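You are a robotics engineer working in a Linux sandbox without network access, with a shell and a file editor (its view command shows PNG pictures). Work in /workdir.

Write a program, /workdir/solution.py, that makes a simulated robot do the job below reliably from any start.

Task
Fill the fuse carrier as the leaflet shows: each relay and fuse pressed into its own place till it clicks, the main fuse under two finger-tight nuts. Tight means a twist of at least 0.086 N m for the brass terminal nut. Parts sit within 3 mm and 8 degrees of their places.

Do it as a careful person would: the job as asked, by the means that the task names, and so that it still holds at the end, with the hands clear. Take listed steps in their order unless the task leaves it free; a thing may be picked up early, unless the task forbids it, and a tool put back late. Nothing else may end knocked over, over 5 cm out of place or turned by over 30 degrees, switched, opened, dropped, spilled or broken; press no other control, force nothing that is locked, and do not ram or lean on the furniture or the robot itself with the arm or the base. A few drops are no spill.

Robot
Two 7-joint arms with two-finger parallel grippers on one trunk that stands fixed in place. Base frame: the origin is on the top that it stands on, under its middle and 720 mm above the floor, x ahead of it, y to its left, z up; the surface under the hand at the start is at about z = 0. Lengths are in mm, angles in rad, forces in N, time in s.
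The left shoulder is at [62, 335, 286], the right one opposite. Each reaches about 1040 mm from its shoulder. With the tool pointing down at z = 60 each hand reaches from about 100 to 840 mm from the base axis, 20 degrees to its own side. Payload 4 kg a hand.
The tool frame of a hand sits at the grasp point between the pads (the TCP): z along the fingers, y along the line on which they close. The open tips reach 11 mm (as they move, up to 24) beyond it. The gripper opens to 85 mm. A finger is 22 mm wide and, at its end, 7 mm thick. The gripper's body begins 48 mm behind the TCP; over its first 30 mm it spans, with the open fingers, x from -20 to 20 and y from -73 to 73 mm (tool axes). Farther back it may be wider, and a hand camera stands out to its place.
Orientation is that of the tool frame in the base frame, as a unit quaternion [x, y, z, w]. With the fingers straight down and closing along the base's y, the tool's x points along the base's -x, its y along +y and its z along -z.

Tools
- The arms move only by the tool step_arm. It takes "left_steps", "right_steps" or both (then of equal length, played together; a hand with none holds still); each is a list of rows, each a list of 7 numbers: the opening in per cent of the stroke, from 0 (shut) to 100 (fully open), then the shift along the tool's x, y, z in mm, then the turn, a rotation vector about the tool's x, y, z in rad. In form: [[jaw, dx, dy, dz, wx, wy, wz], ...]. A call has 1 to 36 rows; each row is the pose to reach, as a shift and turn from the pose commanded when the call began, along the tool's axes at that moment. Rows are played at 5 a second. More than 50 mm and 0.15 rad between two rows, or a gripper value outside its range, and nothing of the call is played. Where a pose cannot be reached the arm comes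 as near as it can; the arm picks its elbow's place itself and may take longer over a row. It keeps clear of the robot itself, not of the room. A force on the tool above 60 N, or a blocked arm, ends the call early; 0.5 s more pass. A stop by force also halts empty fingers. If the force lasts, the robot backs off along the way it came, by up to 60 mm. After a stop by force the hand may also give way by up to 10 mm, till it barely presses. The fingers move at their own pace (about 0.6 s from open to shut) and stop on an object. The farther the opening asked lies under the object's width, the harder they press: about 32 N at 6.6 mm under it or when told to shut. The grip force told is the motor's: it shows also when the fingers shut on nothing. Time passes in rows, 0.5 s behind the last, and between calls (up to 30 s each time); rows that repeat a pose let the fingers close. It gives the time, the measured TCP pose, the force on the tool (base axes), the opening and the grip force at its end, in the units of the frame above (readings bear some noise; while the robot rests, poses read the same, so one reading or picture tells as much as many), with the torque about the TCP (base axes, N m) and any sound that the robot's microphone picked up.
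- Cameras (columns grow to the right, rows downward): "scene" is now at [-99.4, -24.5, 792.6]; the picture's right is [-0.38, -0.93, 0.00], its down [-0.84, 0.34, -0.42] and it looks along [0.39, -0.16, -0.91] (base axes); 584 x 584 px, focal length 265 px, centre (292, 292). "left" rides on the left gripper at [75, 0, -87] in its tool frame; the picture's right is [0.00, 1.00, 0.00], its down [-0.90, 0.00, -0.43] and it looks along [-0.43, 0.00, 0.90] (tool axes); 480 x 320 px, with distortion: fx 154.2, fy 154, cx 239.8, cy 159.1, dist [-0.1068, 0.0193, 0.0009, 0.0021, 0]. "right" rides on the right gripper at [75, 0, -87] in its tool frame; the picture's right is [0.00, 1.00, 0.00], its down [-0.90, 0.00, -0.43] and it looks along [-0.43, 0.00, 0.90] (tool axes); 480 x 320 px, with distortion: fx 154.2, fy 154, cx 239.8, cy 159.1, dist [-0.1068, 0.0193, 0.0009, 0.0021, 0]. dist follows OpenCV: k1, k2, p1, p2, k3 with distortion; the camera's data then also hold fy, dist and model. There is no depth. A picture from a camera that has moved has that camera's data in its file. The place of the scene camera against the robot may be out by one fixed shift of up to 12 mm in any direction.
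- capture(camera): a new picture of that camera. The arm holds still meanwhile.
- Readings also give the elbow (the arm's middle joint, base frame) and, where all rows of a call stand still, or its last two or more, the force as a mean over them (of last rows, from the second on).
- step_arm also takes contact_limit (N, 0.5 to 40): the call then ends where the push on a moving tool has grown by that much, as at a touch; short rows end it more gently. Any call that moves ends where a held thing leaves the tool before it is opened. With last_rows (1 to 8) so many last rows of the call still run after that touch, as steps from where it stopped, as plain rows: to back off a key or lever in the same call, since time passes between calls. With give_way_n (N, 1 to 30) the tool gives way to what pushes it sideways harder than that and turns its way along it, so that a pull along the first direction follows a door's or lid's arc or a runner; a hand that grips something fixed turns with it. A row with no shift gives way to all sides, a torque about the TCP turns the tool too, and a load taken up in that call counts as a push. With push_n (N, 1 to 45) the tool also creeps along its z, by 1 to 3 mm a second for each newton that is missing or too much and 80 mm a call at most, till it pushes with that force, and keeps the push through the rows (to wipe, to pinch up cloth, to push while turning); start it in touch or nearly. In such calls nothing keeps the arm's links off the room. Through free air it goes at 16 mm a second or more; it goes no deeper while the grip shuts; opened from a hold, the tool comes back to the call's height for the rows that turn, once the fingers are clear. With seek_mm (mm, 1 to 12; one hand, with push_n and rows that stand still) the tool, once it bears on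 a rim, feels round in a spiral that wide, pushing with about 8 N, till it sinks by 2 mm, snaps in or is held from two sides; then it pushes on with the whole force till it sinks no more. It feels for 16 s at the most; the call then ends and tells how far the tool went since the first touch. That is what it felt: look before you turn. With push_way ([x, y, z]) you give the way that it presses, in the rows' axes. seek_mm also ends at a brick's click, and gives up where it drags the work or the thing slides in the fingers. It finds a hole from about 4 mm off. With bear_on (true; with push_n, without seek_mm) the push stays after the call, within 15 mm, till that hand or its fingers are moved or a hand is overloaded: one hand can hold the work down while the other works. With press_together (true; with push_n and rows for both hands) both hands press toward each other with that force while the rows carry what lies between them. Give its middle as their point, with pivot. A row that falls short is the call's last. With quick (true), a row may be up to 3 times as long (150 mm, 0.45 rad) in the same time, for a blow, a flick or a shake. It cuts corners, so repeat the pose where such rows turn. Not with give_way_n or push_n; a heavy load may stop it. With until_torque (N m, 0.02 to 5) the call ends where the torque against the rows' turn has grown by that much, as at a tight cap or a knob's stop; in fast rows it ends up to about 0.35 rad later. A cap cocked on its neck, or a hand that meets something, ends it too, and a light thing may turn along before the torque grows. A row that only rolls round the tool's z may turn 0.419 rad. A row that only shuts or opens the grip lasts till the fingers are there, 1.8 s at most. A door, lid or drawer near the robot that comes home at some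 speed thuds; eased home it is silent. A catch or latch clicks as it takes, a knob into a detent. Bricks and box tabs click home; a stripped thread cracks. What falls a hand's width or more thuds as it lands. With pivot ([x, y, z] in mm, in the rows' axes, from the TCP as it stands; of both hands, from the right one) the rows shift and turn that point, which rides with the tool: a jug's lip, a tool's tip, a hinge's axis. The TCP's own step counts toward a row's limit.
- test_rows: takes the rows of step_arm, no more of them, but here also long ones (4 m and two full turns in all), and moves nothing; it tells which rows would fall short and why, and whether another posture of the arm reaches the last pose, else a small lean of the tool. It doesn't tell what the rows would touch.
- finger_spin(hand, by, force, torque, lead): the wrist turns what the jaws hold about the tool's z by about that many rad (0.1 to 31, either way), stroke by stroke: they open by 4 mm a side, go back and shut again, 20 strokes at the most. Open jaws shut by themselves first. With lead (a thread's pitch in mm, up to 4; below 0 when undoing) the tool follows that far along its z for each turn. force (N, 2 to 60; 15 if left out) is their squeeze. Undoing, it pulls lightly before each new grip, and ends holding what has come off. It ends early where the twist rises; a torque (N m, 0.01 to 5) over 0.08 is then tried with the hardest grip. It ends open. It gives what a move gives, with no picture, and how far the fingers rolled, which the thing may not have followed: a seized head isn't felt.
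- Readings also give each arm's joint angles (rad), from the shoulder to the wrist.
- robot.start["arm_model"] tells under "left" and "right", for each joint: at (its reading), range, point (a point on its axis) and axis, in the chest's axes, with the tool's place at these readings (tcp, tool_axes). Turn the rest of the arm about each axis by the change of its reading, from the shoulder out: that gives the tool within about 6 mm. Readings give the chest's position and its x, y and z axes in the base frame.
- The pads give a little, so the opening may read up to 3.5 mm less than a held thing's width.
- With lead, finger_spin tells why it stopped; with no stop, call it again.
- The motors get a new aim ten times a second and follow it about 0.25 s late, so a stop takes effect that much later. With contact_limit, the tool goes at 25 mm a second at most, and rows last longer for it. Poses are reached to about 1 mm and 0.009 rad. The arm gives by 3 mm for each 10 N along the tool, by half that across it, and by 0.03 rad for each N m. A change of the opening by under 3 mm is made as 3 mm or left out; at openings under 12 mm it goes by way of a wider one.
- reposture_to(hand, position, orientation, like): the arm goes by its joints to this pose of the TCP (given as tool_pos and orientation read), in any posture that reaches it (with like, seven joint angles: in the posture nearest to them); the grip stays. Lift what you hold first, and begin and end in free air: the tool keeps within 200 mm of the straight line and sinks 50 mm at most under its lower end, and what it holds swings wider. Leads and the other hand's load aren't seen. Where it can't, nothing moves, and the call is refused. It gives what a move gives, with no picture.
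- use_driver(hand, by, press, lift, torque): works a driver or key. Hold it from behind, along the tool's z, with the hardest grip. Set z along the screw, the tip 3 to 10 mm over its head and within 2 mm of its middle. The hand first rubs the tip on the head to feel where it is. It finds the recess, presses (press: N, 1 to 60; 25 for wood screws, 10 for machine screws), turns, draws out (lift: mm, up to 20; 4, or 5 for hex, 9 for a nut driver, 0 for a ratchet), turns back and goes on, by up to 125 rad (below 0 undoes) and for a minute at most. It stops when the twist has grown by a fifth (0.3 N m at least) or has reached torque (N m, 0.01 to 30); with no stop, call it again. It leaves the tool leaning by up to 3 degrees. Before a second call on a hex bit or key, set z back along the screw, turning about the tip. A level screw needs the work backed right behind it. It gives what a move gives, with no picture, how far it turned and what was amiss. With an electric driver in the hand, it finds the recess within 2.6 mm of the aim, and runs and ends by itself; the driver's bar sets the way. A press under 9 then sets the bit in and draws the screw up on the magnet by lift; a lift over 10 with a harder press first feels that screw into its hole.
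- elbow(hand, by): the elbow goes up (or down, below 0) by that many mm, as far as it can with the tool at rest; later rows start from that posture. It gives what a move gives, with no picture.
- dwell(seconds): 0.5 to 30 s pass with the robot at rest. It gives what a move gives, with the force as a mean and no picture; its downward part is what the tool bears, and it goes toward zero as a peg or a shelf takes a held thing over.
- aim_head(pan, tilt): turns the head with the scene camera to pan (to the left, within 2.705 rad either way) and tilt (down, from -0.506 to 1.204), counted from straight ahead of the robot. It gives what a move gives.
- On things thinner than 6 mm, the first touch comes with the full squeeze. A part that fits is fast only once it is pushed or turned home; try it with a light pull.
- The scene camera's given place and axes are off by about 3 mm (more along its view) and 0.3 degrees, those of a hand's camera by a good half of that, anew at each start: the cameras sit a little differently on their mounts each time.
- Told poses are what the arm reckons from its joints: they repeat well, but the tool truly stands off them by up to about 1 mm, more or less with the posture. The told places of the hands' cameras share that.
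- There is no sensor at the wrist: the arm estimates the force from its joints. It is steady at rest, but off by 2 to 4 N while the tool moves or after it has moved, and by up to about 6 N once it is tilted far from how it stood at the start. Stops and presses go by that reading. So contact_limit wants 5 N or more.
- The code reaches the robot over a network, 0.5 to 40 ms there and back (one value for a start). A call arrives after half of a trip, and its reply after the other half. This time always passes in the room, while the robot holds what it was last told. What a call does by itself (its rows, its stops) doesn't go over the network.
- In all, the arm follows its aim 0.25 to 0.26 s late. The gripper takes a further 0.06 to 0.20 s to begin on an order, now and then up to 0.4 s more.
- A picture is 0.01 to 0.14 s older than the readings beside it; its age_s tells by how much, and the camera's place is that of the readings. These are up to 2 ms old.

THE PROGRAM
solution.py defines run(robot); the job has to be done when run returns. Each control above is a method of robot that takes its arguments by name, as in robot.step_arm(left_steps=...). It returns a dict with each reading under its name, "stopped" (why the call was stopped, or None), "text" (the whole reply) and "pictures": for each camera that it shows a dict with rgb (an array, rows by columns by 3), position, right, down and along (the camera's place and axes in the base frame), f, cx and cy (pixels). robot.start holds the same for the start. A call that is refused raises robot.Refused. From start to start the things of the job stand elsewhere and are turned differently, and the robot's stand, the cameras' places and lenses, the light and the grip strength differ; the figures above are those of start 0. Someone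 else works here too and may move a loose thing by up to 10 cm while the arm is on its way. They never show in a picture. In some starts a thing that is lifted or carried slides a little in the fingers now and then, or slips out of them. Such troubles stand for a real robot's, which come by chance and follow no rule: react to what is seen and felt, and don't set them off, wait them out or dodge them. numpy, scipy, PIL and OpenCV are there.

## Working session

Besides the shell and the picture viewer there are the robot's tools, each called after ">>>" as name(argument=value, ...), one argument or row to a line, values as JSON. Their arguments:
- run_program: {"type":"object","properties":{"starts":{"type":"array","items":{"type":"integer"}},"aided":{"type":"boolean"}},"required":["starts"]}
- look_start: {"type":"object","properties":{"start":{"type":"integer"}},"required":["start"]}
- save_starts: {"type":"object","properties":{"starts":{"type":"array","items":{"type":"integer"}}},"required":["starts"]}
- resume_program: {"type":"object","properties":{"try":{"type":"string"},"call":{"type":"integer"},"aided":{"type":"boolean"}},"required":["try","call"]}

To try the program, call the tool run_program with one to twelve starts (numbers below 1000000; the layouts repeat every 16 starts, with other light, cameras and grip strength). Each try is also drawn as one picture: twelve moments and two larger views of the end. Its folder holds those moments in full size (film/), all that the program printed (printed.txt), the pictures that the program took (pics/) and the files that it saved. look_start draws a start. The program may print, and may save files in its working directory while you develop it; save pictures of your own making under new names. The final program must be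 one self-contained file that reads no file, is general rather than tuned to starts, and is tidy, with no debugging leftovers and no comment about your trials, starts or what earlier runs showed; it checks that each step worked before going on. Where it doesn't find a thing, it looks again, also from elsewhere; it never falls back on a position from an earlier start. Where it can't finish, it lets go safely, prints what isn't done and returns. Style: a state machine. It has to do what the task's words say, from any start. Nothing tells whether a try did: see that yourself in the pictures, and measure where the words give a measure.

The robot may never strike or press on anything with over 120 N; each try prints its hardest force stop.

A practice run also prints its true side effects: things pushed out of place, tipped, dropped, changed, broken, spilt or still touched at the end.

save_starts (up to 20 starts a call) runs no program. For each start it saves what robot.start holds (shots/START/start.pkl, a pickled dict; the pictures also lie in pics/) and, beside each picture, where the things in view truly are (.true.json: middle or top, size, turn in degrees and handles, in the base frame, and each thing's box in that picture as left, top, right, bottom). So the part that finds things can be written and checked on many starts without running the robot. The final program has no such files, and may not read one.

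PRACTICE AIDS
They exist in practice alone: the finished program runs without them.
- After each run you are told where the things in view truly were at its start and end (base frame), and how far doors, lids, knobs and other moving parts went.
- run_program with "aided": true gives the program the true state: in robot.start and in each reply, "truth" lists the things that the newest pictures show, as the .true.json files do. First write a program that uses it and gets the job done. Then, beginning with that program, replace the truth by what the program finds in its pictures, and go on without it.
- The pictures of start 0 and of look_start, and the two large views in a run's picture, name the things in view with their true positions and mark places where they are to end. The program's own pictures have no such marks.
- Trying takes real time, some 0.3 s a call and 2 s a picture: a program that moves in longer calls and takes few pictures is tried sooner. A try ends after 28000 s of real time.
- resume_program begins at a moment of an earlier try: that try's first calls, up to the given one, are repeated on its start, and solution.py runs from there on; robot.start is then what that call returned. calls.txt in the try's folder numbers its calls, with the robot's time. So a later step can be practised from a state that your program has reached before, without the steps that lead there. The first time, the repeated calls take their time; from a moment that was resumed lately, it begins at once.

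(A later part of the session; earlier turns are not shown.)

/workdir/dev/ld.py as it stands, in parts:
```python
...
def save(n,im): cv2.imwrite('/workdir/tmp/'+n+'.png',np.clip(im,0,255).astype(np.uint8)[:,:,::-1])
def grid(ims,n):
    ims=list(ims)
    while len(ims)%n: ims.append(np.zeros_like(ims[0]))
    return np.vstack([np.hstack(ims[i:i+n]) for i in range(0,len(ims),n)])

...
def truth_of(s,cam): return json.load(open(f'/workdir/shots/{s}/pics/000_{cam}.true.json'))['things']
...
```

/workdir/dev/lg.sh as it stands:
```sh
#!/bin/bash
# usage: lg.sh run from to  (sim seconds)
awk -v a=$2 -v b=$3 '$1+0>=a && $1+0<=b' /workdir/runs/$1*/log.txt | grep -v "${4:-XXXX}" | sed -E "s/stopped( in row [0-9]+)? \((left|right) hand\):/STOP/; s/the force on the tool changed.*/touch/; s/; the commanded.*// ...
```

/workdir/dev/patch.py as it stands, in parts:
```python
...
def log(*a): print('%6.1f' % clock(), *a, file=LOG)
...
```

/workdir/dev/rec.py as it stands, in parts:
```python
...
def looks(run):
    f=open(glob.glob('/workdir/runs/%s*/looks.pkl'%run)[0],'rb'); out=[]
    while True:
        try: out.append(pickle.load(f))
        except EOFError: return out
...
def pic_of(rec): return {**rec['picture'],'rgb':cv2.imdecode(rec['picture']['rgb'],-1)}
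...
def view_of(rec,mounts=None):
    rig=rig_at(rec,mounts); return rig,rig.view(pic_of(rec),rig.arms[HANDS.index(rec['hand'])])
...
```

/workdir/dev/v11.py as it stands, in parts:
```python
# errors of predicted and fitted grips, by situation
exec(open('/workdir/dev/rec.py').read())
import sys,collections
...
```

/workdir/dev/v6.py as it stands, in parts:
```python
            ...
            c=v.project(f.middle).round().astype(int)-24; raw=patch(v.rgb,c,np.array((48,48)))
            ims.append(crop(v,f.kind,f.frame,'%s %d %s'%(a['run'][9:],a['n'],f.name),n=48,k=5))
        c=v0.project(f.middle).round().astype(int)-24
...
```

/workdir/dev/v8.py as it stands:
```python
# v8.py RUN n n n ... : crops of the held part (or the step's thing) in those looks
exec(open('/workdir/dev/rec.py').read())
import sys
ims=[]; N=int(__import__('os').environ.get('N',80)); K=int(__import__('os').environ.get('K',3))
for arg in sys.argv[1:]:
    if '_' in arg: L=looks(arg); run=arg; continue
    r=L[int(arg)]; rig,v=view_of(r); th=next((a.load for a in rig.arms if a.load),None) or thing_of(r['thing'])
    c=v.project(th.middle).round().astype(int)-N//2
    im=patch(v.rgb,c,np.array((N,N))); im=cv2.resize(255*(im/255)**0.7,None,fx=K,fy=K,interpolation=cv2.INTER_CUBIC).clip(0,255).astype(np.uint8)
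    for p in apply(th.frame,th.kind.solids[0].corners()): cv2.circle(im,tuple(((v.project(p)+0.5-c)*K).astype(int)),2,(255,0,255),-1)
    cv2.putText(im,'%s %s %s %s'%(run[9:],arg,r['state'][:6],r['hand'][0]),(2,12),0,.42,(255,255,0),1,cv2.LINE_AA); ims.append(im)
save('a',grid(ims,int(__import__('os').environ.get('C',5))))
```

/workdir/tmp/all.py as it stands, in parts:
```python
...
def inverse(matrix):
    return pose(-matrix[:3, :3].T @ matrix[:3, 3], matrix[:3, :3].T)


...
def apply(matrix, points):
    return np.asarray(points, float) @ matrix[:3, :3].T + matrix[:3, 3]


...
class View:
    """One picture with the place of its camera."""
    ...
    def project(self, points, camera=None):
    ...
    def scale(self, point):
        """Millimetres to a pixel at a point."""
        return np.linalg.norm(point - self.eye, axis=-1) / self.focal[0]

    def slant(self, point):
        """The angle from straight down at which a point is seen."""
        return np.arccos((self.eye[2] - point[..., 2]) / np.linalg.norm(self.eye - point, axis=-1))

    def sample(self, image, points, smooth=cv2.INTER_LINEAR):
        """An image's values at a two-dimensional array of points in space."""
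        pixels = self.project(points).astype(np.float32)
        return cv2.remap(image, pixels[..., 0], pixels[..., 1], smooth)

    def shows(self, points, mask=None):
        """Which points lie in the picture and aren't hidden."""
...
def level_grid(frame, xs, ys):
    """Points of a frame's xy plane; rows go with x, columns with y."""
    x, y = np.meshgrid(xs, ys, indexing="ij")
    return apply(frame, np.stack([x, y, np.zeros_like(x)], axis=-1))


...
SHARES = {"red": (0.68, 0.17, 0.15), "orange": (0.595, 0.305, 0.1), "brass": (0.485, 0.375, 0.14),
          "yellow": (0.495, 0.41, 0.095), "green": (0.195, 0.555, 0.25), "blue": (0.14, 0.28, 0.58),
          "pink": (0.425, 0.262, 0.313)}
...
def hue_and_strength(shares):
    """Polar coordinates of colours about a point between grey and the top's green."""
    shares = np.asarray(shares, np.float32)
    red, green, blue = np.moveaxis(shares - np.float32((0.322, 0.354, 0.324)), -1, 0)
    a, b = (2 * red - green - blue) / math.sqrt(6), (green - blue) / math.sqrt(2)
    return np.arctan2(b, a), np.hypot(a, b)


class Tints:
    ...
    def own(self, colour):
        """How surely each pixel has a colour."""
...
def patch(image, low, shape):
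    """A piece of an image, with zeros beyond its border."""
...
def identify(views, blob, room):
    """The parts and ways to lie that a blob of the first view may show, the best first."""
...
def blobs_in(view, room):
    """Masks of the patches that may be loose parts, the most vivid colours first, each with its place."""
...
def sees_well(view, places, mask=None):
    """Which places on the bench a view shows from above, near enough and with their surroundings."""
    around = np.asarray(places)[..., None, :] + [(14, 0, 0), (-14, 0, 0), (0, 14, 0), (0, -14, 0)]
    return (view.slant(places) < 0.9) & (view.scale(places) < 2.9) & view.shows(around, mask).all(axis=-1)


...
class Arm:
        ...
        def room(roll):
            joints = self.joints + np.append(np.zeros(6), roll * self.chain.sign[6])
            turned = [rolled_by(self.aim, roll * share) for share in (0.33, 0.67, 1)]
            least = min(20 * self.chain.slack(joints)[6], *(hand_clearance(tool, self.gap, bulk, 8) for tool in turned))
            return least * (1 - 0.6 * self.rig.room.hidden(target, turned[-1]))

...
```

View /workdir/tmp/a.png

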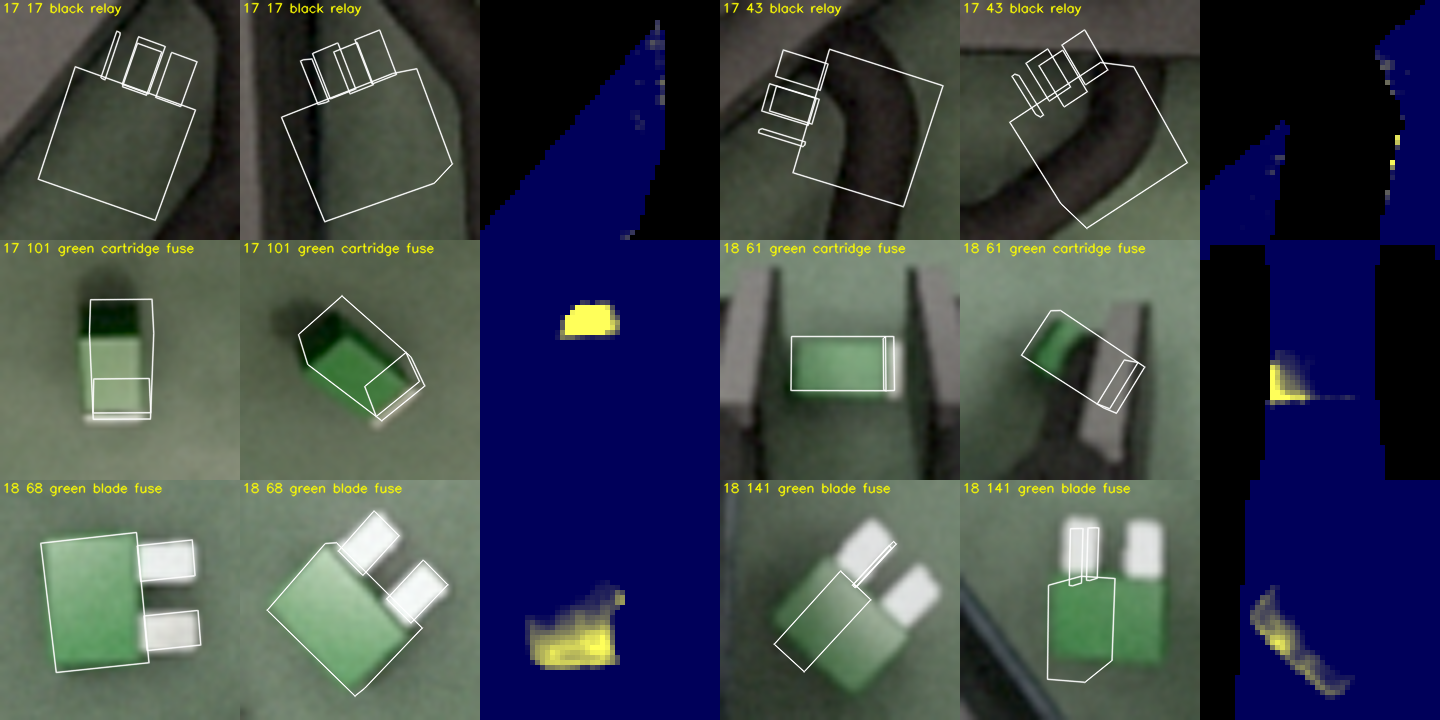

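```bash
cd /workdir; cat > dev/v18.py <<'E'
# v18.py RUN x y z from_look colour: crops of the nearest looks at a point, with the colour's evidence
exec(open('/workdir/dev/rec.py').read())
import sys
ims=[]
for spec in sys.argv[1:]:
    run,x,y,z,n0,col=spec.split(','); p=np.array([x,y,z],float); L=looks(run)[int(n0):]
    def q(r):
        v=View(pic_of(r)); return v.scale(p)+3*max(v.slant(p)-.5,0) if v.shows(p[None])[0] else 99
    for r in sorted(L[:60],key=q)[:3]:
        rig,v=view_of(r); N=60; c=v.project(p).round().astype(int)-N//2; t=v.tints
        im=cv2.resize(255*(patch(v.rgb,c,np.array((N,N)))/255)**0.7,None,fx=4,fy=4,interpolation=cv2.INTER_CUBIC).clip(0,255).astype(np.uint8)
        cv2.putText(im,'%s %d %s'%(run[9:],r['n'],r['state']),(2,12),0,.42,(255,255,0),1,cv2.LINE_AA); ims.append(im)
        ims.append(cv2.resize(np.dstack([patch(t.own(col),c,np.array((N,N)))*255,patch(t.strength,c,np.array((N,N)))*500,patch(t.bare+t.wood,c,np.array((N,N)))*90]).clip(0,255),None,fx=4,fy=4,interpolation=0).astype(np.uint8))
        u=v.project(p).round().astype(int); print(run,r['n'],'hue',t.hue[u[1],u[0]].round(2),'str',t.strength[u[1],u[0]].round(2),'well',sees_well(v,p),[(b.sum(),[(f.name,round(f.merit,2)) for f in identify([v],b,rig.room)[:1]]) for b,pl in blobs_in(v,rig.room) if b[u[1]-5:u[1]+6,u[0]-5:u[0]+6].any()],[(t.name,t.middle) for t in rig.room.loose if np.linalg.norm(t.middle-p)<40])
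save('a',grid(ims,6))
E
grep -h "STATE find" runs/017_start21/log.txt | grep -m1 "step 14" ; dev/lg.sh 017_start21 1913 1925 | grep -m1 look;  dev/lg.sh 017_start24 1991 2005 | grep -m1 look; dev/lg.sh 017_start23 2245 2260 | grep -m1 look; dev/lg.sh 017_start23 2245 2460 | grep -v "#\|STATE find" | head -12
```

```text
1912.8 STATE find yellow blade fuse for (-35, -11) step 14  cpu 179
1920.3 #1040 look 196 left
1994.8 #1051 look 163 left
2250.1 #1217 look 199 left
2245.1 STATE done blue blade fuse for (-35, -34) step 15 cpu 162
2245.1 STATE next_step step 15 cpu 162
2284.0 TROUBLE the right arm finds no free way
2284.0 STATE recover step 16 cpu 165
2296.3 refused Rure_to reposture_to was refused: it found no way there; nothing moved
2401.8 + new green blade fuse m0.71 at [60.4 -427.4 4.5] z[-0.05, 1.0, 0.0]
2401.8 STATE inspect step 16 cpu 170
2412.7 examine green blade fuse [60.4 -427.4 4.5] -> green blade fuse m0.93 at [61.6 -426.8 4.5] z[-0.01, 1.0, 0.0]
2412.7 STATE pick step 16 cpu 172
2423.2 STATE carry step 16 right cpu 173
2423.2 grasp w 29.2 tip [0. -4.6 10.5] z [0.0, 0.78, 0.63] y [-1.0, -0.0, 0.0] False
2423.2 STATE park step 16 right cpu 173
```

```bash
cd /workdir; python3 dev/v18.py 017_start21,195,-423,17,196,yellow 017_start24,278,-188,23,163,yellow
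```

```text
017_start21 242 hue 0.66 str 0.19 well True [(np.int64(396), [('yellow blade fuse', 0.87)])] [('yellow cartridge fuse', array([ 194.6, -422.8,    7.7]))]
017_start21 225 hue 0.56 str 0.15 well True [(np.int64(429), [('yellow blade fuse', 0.87)])] [('yellow cartridge fuse', array([ 194.6, -422.8,    7.7]))]
017_start21 213 hue 0.66 str 0.18 well True [(np.int64(208), [('yellow blade fuse', 0.9)])] [('yellow cartridge fuse', array([ 194.6, -422.8,    7.7]))]
017_start24 169 hue 0.57 str 0.31 well True [] []
017_start24 184 hue 0.57 str 0.36 well True [(np.int64(168), [])] []
017_start24 179 hue 0.61 str 0.31 well False [] []
```

View /workdir/tmp/a.png

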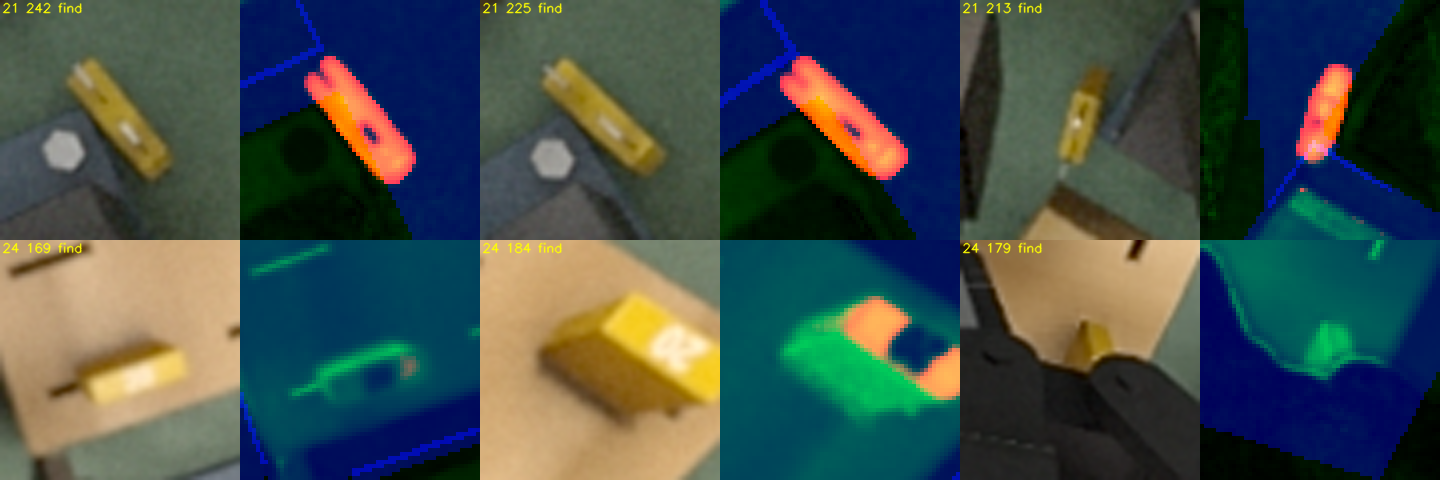

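```bash
cd /workdir; python3 - <<'E'
exec(open('/workdir/dev/rec.py').read())
import collections
print(collections.Counter(t['name'] for t in truth_of(0,'scene')))
ims=[]
for run in ('017_start24','017_start16','017_start17','017_start22'):
    L=looks(run)[6:]; rack=L[-1]['room'][3]; p=rack[:3,3]
    def q(r):
        v=View(pic_of(r)); return v.scale(p)+3*max(v.slant(p)-.6,0) if v.shows(apply(rack,[(40,60,0),(-40,-60,0),(40,-60,0),(-40,60,0)])).all() and r['state'] in('find','inspect') else 99
    for r in sorted(L,key=q)[1:14:4][:4 if run[-2:]=='24' else 2]:
        rig,v=view_of(r); t=v.tints; g=level_grid(rack,np.arange(75,-75,-.7),np.arange(105,-105,-1.)); s=lambda im:v.sample(im,g)
        m=v.shows(g)&(np.abs(apply(inverse(rack),g)[...,:2])<(50,77)).all(-1)
        print(run,r['n'],'hue',np.percentile(s(t.hue)[m],(5,50,95)).round(2).tolist(),'str',np.percentile(s(t.strength)[m],(5,50,95,99)).round(2).tolist(),'light',np.percentile(s(t.light)[m],(5,50,95)).round(2).tolist())
        ims+= [(255*(s(v.rgb)/255)**.7),np.dstack([s(t.strength)*600]*3),np.dstack([(s(t.hue)-.3)*450]*3)]
save('a',grid(ims,6))
for c in ('yellow','orange','brass'): print(c,hue_and_strength(SHARES[c]))
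E
```

```text
Counter({'brass terminal nut': 2, 'black relay': 2, 'yellow blade fuse': 2, 'main fuse': 1, 'grey relay': 1, 'blue relay': 1, 'pink cartridge fuse': 1, 'green cartridge fuse': 1, 'yellow cartridge fuse': 1, 'red blade fuse': 1, 'orange blade fuse': 1, 'blue blade fuse': 1, 'green blade fuse': 1})
017_start24 131 hue [0.4, 0.47, 0.51] str [0.1, 0.14, 0.18, 0.23] light [1.12, 1.68, 2.43]
017_start24 251 hue [0.43, 0.47, 0.54] str [0.13, 0.16, 0.2, 0.27] light [1.08, 1.68, 2.19]
017_start24 173 hue [0.39, 0.43, 0.46] str [0.14, 0.17, 0.22, 0.35] light [0.9, 1.52, 1.93]
017_start24 165 hue [0.44, 0.47, 0.6] str [0.14, 0.17, 0.24, 0.33] light [0.81, 1.5, 1.75]
017_start16 118 hue [0.34, 0.43, 0.47] str [0.13, 0.16, 0.2, 0.31] light [1.36, 1.92, 2.36]
017_start16 19 hue [0.45, 0.46, 0.49] str [0.17, 0.19, 0.25, 0.28] light [1.07, 1.78, 1.96]
017_start17 155 hue [0.4, 0.45, 0.48] str [0.14, 0.17, 0.2, 0.28] light [1.0, 1.78, 2.27]
017_start17 47 hue [0.41, 0.45, 0.48] str [0.15, 0.18, 0.22, 0.32] light [0.96, 1.73, 2.19]
017_start22 132 hue [0.46, 0.49, 0.52] str [0.14, 0.17, 0.21, 0.24] light [1.41, 1.85, 2.27]
017_start22 158 hue [0.44, 0.46, 0.48] str [0.15, 0.17, 0.18, 0.18] light [1.63, 1.69, 1.75]
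yellow (np.float32(0.7603543), np.float32(0.2924141))
orange (np.float32(0.35446468), np.float32(0.35651928))
brass (np.float32(0.62803894), np.float32(0.24671036))
```

View /workdir/tmp/a.png

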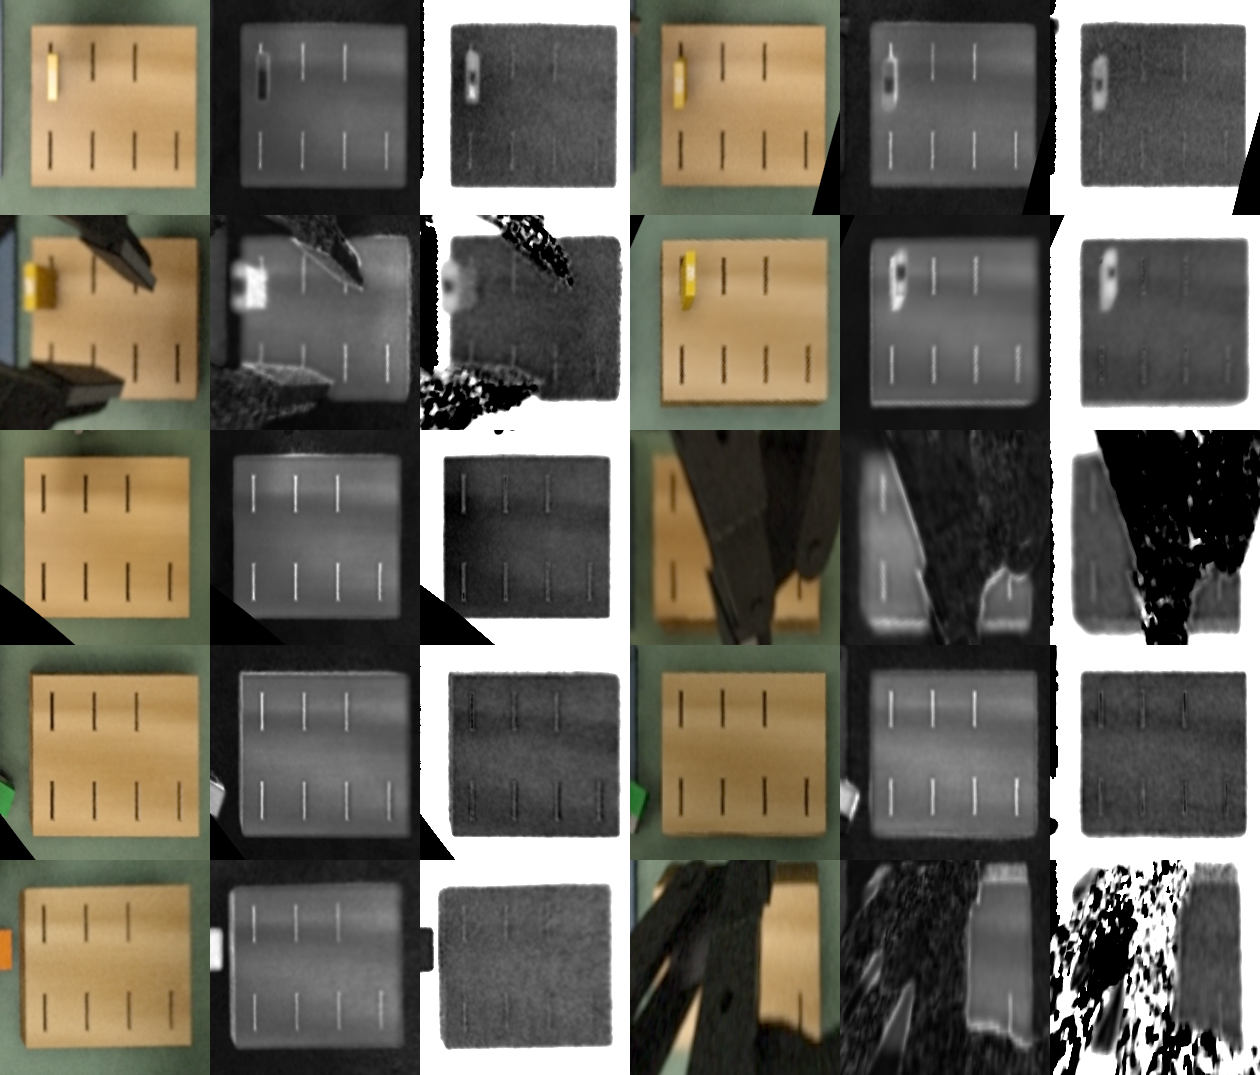

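```bash
cd /workdir; W=190 dev/lg.sh 017_start16 1740 1950 | grep "examine\|grip moved\|TROUBLE\|push_n\|cl6\|grasp w\|STATE \(park\|pick\|line\)" | awk '!s[$0]++' | cut -c1-190 | head -30; echo; W=190 dev/lg.sh 017_start23 2420 2710 | grep "examine\|grip moved\|TROUBLE\|push_n\|cl6\|grasp w\|STATE \(park\|pick\)" | awk '!s[$0]++' | cut -c1-170 | head -36
```

```text
1745.7 grip moved [-2. 0. 2.3] turned [-0. -4. -0.] green blade fuse m0.87 at [238.1 -233.2 129.6] z[-0.0, 0.07, 1.0] | err [0.1 -2.2 -2.4] yaw -90.0 tilt 1 x[1.0, 0.0, 0.0]
1749.2 #963 s l 12 cl6 [238.5 -226.8 91.3] gap 28.8 F [-0.9 0.4 0.8] j7 -2.61 STOP touch
1751.8 #964 s l 10 push_n: 32.0 [238.2 -240.6 82.2] gap 29.2 F [-3.5 -9.4 26.4] j7 -2.60
1755.2 #965 s l 10 push_n: 32.0, seek_mm: 4 [238.9 -243.8 66. ] gap 28.8 F [-0.7 1.5 2. ] j7 -2.64 went: [0.4, -3.4, -16.1] STOP it sank and bears again, or is held from two sides
1755.2 TROUBLE no click, -15 mm over the seat
1757.6 grasp w 29.2 tip [-0. 2.8 11. ] z [0.0, -0.05, -1.0] y [1.0, -0.0, 0.0] False
1757.6 STATE line_up step 16 left cpu 111
1766.9 grip moved [2.6 -0. -7.4] turned [0. 46.4 0. ] green blade fuse m0.87 at [237.6 -233.4 138.2] z[-0.0, 0.72, 0.69] | blue blade fuse err [-1.4 -25.4 91.2] yaw -90.0 tilt 0 WRONG x[-1.0
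1766.9 grasp w 29.2 tip [0. 2.6 2.7] z [0.0, -0.76, -0.65] y [1.0, -0.0, 0.0] False
1766.9 STATE park step 16 left cpu 113
1787.7 #973 s l 13 cl6 [308.3 60. 25.3] gap 29.2 F [-1.5 0.2 2.7] j7 2.31
1797.5 examine green blade fuse [290.1 60. 4.6] -> green blade fuse m0.94 at [287.9 59.6 4.5] z[1.0, 0.04, 0.0] | err [0.9 -0.4 -0.5] yaw 139.0 tilt 90
1797.5 STATE pick step 16 cpu 121
1808.1 grasp w 29.2 tip [0. 3.1 -1.9] z [-0.0, 1.0, -0.0] y [-1.0, -0.0, -0.0] False
1817.5 grip moved [0.2 0. -0.4] turned [0. 0.6 0. ] green blade fuse m0.94 at [404. -21.2 166. ] z[0.51, -0.63, 0.58] | err [-0. -0.2 1. ] yaw -14.0 tilt 54 x[-0.56, -0.76, -0.33]
1824.7 TROUBLE the green blade fuse has left the fingers
1870.4 examine green blade fuse [427.9 251.3 4.5] -> green blade fuse m0.93 at [427.8 250.9 4.5] z[-0.03, -1.0, 0.0] | err [0.8 -0.1 -0.5] yaw 89.0 tilt 90
1870.4 STATE pick step 16 cpu 126
1880.8 grasp w 29.2 tip [0. 2.8 -1.9] z [-0.0, 1.0, 0.0] y [1.0, 0.0, 0.0] False
1895.9 TROUBLE the right arm finds no free way
1895.9 grasp w 29.2 tip [0. 2.8 -1.9] z [-0.0, 1.0, 0.0] y [1.0, 0.0, 0.0] False
1916.3 grip moved [-0.2 0. -0.2] turned [0. 2.3 -0. ] green blade fuse m0.93 at [433.8 -32.2 111.2] z[0.39, -0.58, 0.72] | err [-0.2 -0.2 0.2] yaw -1.0 tilt 46 x[-0.31, -0.82, -0.48]
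1925.1 grip moved [0. 0. -0.3] turned [-0. -0. -0.] green blade fuse m0.93 at [434.3 -32.5 111.1] z[0.39, -0.58, 0.72] | err [0.3 -0.5 0.1] yaw -1.0 tilt 45 x[-0.31, -0.82, -0.48]
1925.1 grasp w 9.0 tip [3.8 -0. 13. ] z [-0.1, 0.0, -1.0] y [0.0, -1.0, -0.0] False
1925.1 STATE line_up step 16 right cpu 131
1934.5 grip moved [-1.8 -0. 0. ] turned [0. 0. 0.] green blade fuse m0.93 at [236.7 -230.3 131.3] z[-0.0, 0.0, 1.0] | blue blade fuse err [-2.3 -22.3 84.3] yaw -90.0 tilt 0 WRONG x[1.0, -0.0
1940.0 #1055 s r 12 cl6 [245.3 -230.7 94.9] gap 8.8 F [-0.2 1.1 0.2] j7 -0.52 STOP touch
1943.9 #1056 s r 10 push_n: 32.0, seek_mm: 4 [246.8 -230.6 84.8] gap 8.8 F [-1.5 -0.2 2.1] j7 -0.53 went: [1.3, 0.2, -9.0] heard: snap STOP it sank and bears again, or is held from two sides

2423.2 grasp w 29.2 tip [0. -4.6 10.5] z [0.0, 0.78, 0.63] y [-1.0, -0.0, 0.0] False
2423.2 STATE park step 16 right cpu 173
2428.3 TROUBLE the right arm didnt get there: another posture
2428.3 grasp w 29.2 tip [0. -4.6 10.5] z [0.0, 0.78, 0.63] y [-1.0, -0.0, 0.0] False
2428.3 STATE park step 16 right cpu 175
2438.6 TROUBLE the right arm didnt get there: another posture
2438.6 grasp w 29.2 tip [0. -4.6 10.5] z [0.0, 0.78, 0.63] y [-1.0, -0.0, 0.0] False
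2438.6 STATE park step 16 right cpu 177
2453.6 #1316 s r 13 cl6 [173. 33.7 27.5] gap 28.7 F [-4.6 1.3 2.8] j7 0.07
2463.3 examine green blade fuse [169.8 30.7 4.4] -> green blade fuse m0.91 at [169.5 30.3 4.5] z[-0.7, -0.72, 0.0]
2463.3 STATE pick step 16 cpu 179
2473.1 grasp w 29.2 tip [0. 1.8 -5.2] z [-0.0, 1.0, -0.0] y [-1.0, -0.0, -0.0] False
2485.9 grip moved [0.6 0. -0. ] turned [0. 2.9 0. ] green blade fuse m0.91 at [252.4 10.6 147.3] z[-0.3, 0.15, 0.94] x[0.69, 0.72, 0.11]
2485.9 grasp w 29.2 tip [0. 2.1 -4.5] z [-0.0, 1.0, 0.05] y [-1.0, -0.0, -0.0] False
2485.9 STATE park step 16 right cpu 180
2496.2 #1337 s r 13 cl6 [203.8 33.8 26.5] gap 29.0 F [-2.4 1.3 5.1] j7 -0.28
2503.7 examine green blade fuse [199.8 29.8 4.8] -> green blade fuse m0.91 at [199.2 29.5 4.5] z[-0.72, -0.7, 0.0]
2503.7 STATE pick step 16 cpu 182
2513.7 grasp w 29.2 tip [-0. 1.6 -5.8] z [-0.0, 1.0, 0.0] y [-1.0, -0.0, 0.0] False
2522.3 grip moved [-0.4 -0. -0.7] turned [-0. -1.1 0. ] green blade fuse m0.91 at [294.1 2.4 133.1] z[-0.61, 0.12, 0.78] x[0.38, 0.91, 0.16]
2531.2 grip moved [0.1 -0. 1. ] turned [0. -29.2 -0. ] green blade fuse m0.91 at [294.7 1.8 132.3] z[-0.2, -0.09, 0.98] x[0.38, 0.91, 0.16]
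2531.2 grasp w 29.2 tip [0. 3.4 6.6] z [0.0, -0.48, -0.88] y [-1.0, 0.0, -0.0] False
2531.2 STATE park step 16 left cpu 184
2544.3 #1364 s l 13 cl6 [189.9 19.2 43.7] gap 28.7 F [-1.2 -1.6 -2.4] j7 -2.50
2555.1 examine green blade fuse [200.5 29.8 16.3] -> green blade fuse m0.89 at [208.1 40.5 4.5] z[-0.44, -0.9, 0.0]
2555.1 STATE pick step 16 cpu 189
2568.4 grasp w 29.2 tip [0. 1.6 -5.9] z [0.0, 1.0, 0.0] y [-1.0, 0.0, 0.0] False
2579.1 grip moved [-1.1 0. -0.1] turned [0. -0.6 -0. ] green blade fuse m0.89 at [188.6 47.7 224.1] z[-0.13, -0.07, 0.99] x[0.68, 0.71, 0.14]
2588.0 grip moved [0.8 0. 0.5] turned [-0. -26.9 0. ] green blade fuse m0.89 at [189.2 47.2 223.6] z[0.21, -0.38, 0.9] x[0.69, 0.71, 0.14]
2588.0 grasp w 29.2 tip [0. 4.2 5.5] z [-0.0, -0.45, -0.89] y [-1.0, 0.0, 0.0] False
2596.4 grip moved [-0.8 0. -0.3] turned [0. 0.6 -0. ] green blade fuse m0.89 at [187.1 -279.8 131.8] z[0.0, 0.01, 1.0] x[1.0, 0.01, -0.0]
2601.0 #1400 s l 12 cl6 [188.7 -267.2 85.2] gap 28.7 F [-3.3 -0.2 -0.7] j7 -0.70 STOP touch
2618.1 #1401 s l 10 push_n: 32.0, seek_mm: 4 [188. -265.6 81. ] gap 28.7 F [6.2 3.1 5.4] j7 -0.74 went: [-0.9, 1.6, -4.3]
2618.1 TROUBLE no click, 7 mm over the seat
2620.4 grasp w 29.2 tip [0. 3.3 5.6] z [-0.0, -0.44, -0.9] y [-1.0, 0.0, 0.0] False
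2622.3 grip moved [3.5 -0. -2.9] turned [0. 12. -0.] green blade fuse m0.89 at [187.4 -282.8 136.1] z[-0.0, 0.21, 0.98] x[1.0, 0.01, 0.0]
```

```bash
cd /workdir; cat > dev/seat.py <<'E'
# seat.py RUN: outcome of each press by grasp
import sys,glob,re,collections
g=collections.defaultdict(list)
for f in sorted(glob.glob('/workdir/runs/%s*/log.txt'%sys.argv[1])):
    grasp=None; cur=None
    for l in open(f):
        if 'grasp w' in l: grasp=l
        if 'STATE' in l:
            if cur: g[cur[0]].append(cur[1]+('' if 'done' in l else 'X')); cur=None
            if 'press_home' in l:
                step=int(re.search(r'step (\d+)',l).group(1)); w=float(grasp.split()[3]); tip=[float(x) for x in re.search(r'tip \[([^]]*)\]',grasp).group(1).split()]
                z=eval(re.search(r' z (\[[^]]*\])',grasp).group(1))
                k='relay' if step<7 else 'cart' if step<10 else 'blade'
                cur=[(k,round(w) if k!='blade' else 9 if w<15 else 29),'%d%s/z%.0f/o%.0f/l%.0f:'%(step,'lr'['right' in l],tip[2],max(abs(tip[0]),abs(tip[1])),57*(z[0]**2+z[1]**2)**.5)]
        elif cur and 'push_n' in l: cur[1]+='s' if 'seek' in l else 'p'
        elif cur and 'snap' in l: cur[1]+='c'
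for k in sorted(g): print(k,len(g[k]),collections.Counter(x.split(':')[1] for x in g[k]).most_common(),' '.join(g[k]) if k[0] in sys.argv[2:] else '')
E
python3 dev/seat.py 017 blade
```

```text
('blade', 9) 10 [('p', 6), ('s', 4)] 10l/z-4/o1/l1:p 16r/z13/o4/l6:s 10r/z-3/o0/l0:p 10l/z-2/o1/l1:p 10l/z-4/o1/l1:s 10l/z-3/o0/l0:p 15l/z-3/o0/l1:s 10r/z-4/o0/l1:p 10l/z-4/o8/l1:s 10l/z-3/o0/l1:p
('blade', 29) 45 [('p', 25), ('s', 15), ('sX', 3), ('psX', 2)] 11l/z7/o1/l1:p 12l/z7/o0/l4:p 13l/z8/o1/l6:p 14l/z8/o0/l5:p 15r/z8/o0/l5:s 16l/z9/o1/l7:psX 11r/z9/o0/l5:s 12r/z6/o5/l0:s 13r/z8/o0/l7:s 14r/z7/o0/l1:s 15r/z7/o0/l1:s 16r/z9/o1/l6:s 11r/z8/o1/l6:s 12r/z7/o0/l1:p 13r/z7/o0/l1:p 14r/z8/o1/l5:s 15l/z7/o0/l5:p 16l/z6/o0/l2:p 11l/z8/o0/l5:p 12l/z8/o0/l3:s 13l/z7/o0/l1:p 14l/z7/o0/l1:p 15l/z6/o0/l2:p 16l/z6/o5/l2:p 11l/z6/o0/l2:p 12l/z8/o0/l6:s 13l/z7/o0/l5:p 11l/z8/o1/l6:s 12l/z6/o0/l0:s 13r/z8/o0/l6:p 14l/z6/o0/l1:p 15l/z7/o0/l2:p 16l/z8/o0/l5:p 11l/z7/o0/l5:s 12l/z6/o0/l2:p 13l/z6/o0/l0:p 14l/z8/o0/l5:p 15l/z7/o1/l3:p 16l/z6/o4/l26:sX 16l/z4/o4/l19:sX 16l/z1/o5/l7:sX 16l/z-1/o5/l5:psX 11r/z8/o0/l6:p 12r/z6/o1/l1:s 13l/z6/o1/l1:p
('cart', 12) 27 [('s', 12), ('p', 9), ('sX', 3), ('psX', 2), ('ps', 1)] 
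('cart', 14) 5 [('sX', 3), ('p', 1), ('s', 1)] 
('relay', 28) 85 [('sX', 36), ('psX', 21), ('p', 18), ('s', 9), ('ps', 1)] 
```

```bash
cd /workdir; W=170 dev/lg.sh 017_start23 2522 2531.2 | grep -v STATE | cut -c1-170; W=170 dev/lg.sh 017_start23 2579 2588 | grep look; N=100 K=3 C=4 python3 dev/v8.py 017_start23 $(dev/lg.sh 017_start23 2522 2590 | grep -v inspect | grep " look " | awk '($1<2532||$1>2578){print $4}')
```

```text
2522.3 #1352 R l 0 [230.1 13.9 209.9] gap 42.9 F [1.3 -2.7 -2.5] j7 -1.77
2522.3 #1353 look 228 right
2522.3 #1354 look 229 left
2522.3 grip moved [-0.4 -0. -0.7] turned [-0. -1.1 0. ] green blade fuse m0.91 at [294.1 2.4 133.1] z[-0.61, 0.12, 0.78] x[0.38, 0.91, 0.16]
2523.6 #1355 s l 2 [230.3 14.1 209.9] gap 42.9 F [1.4 -2.8 -2.4] j7 -1.77
2527.1 #1356 s l 13 cl8 [275.9 5.7 157. ] gap 42.9 F [-0.5 -2.2 -4.2] j7 -1.75
2528.6 #1357 s l 3 [275.7 5.4 156.9] gap 28.7 F [-0.6 -1.8 -3.3] j7 -1.75
2529.9 #1358 s r 3 [312.6 -6.8 141.5] gap 39.9 F [-3. 3.1 1.7] j7 -0.34
2531.2 #1359 s r 4 [360.8 -34.4 185.3] gap 39.9 F [-3.2 3.2 2.8] j7 -0.39
2531.2 #1360 look 230 left
2531.2 #1361 look 231 right
2531.2 grip moved [0.1 -0. 1. ] turned [0. -29.2 -0. ] green blade fuse m0.91 at [294.7 1.8 132.3] z[-0.2, -0.09, 0.98] x[0.38, 0.91, 0.16]
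2531.2 grasp w 29.2 tip [0. 3.4 6.6] z [0.0, -0.48, -0.88] y [-1.0, 0.0, -0.0] False
2579.1 #1385 look 234 right
2579.1 #1386 look 235 left
2588.0 #1392 look 236 left
2588.0 #1393 look 237 right
```

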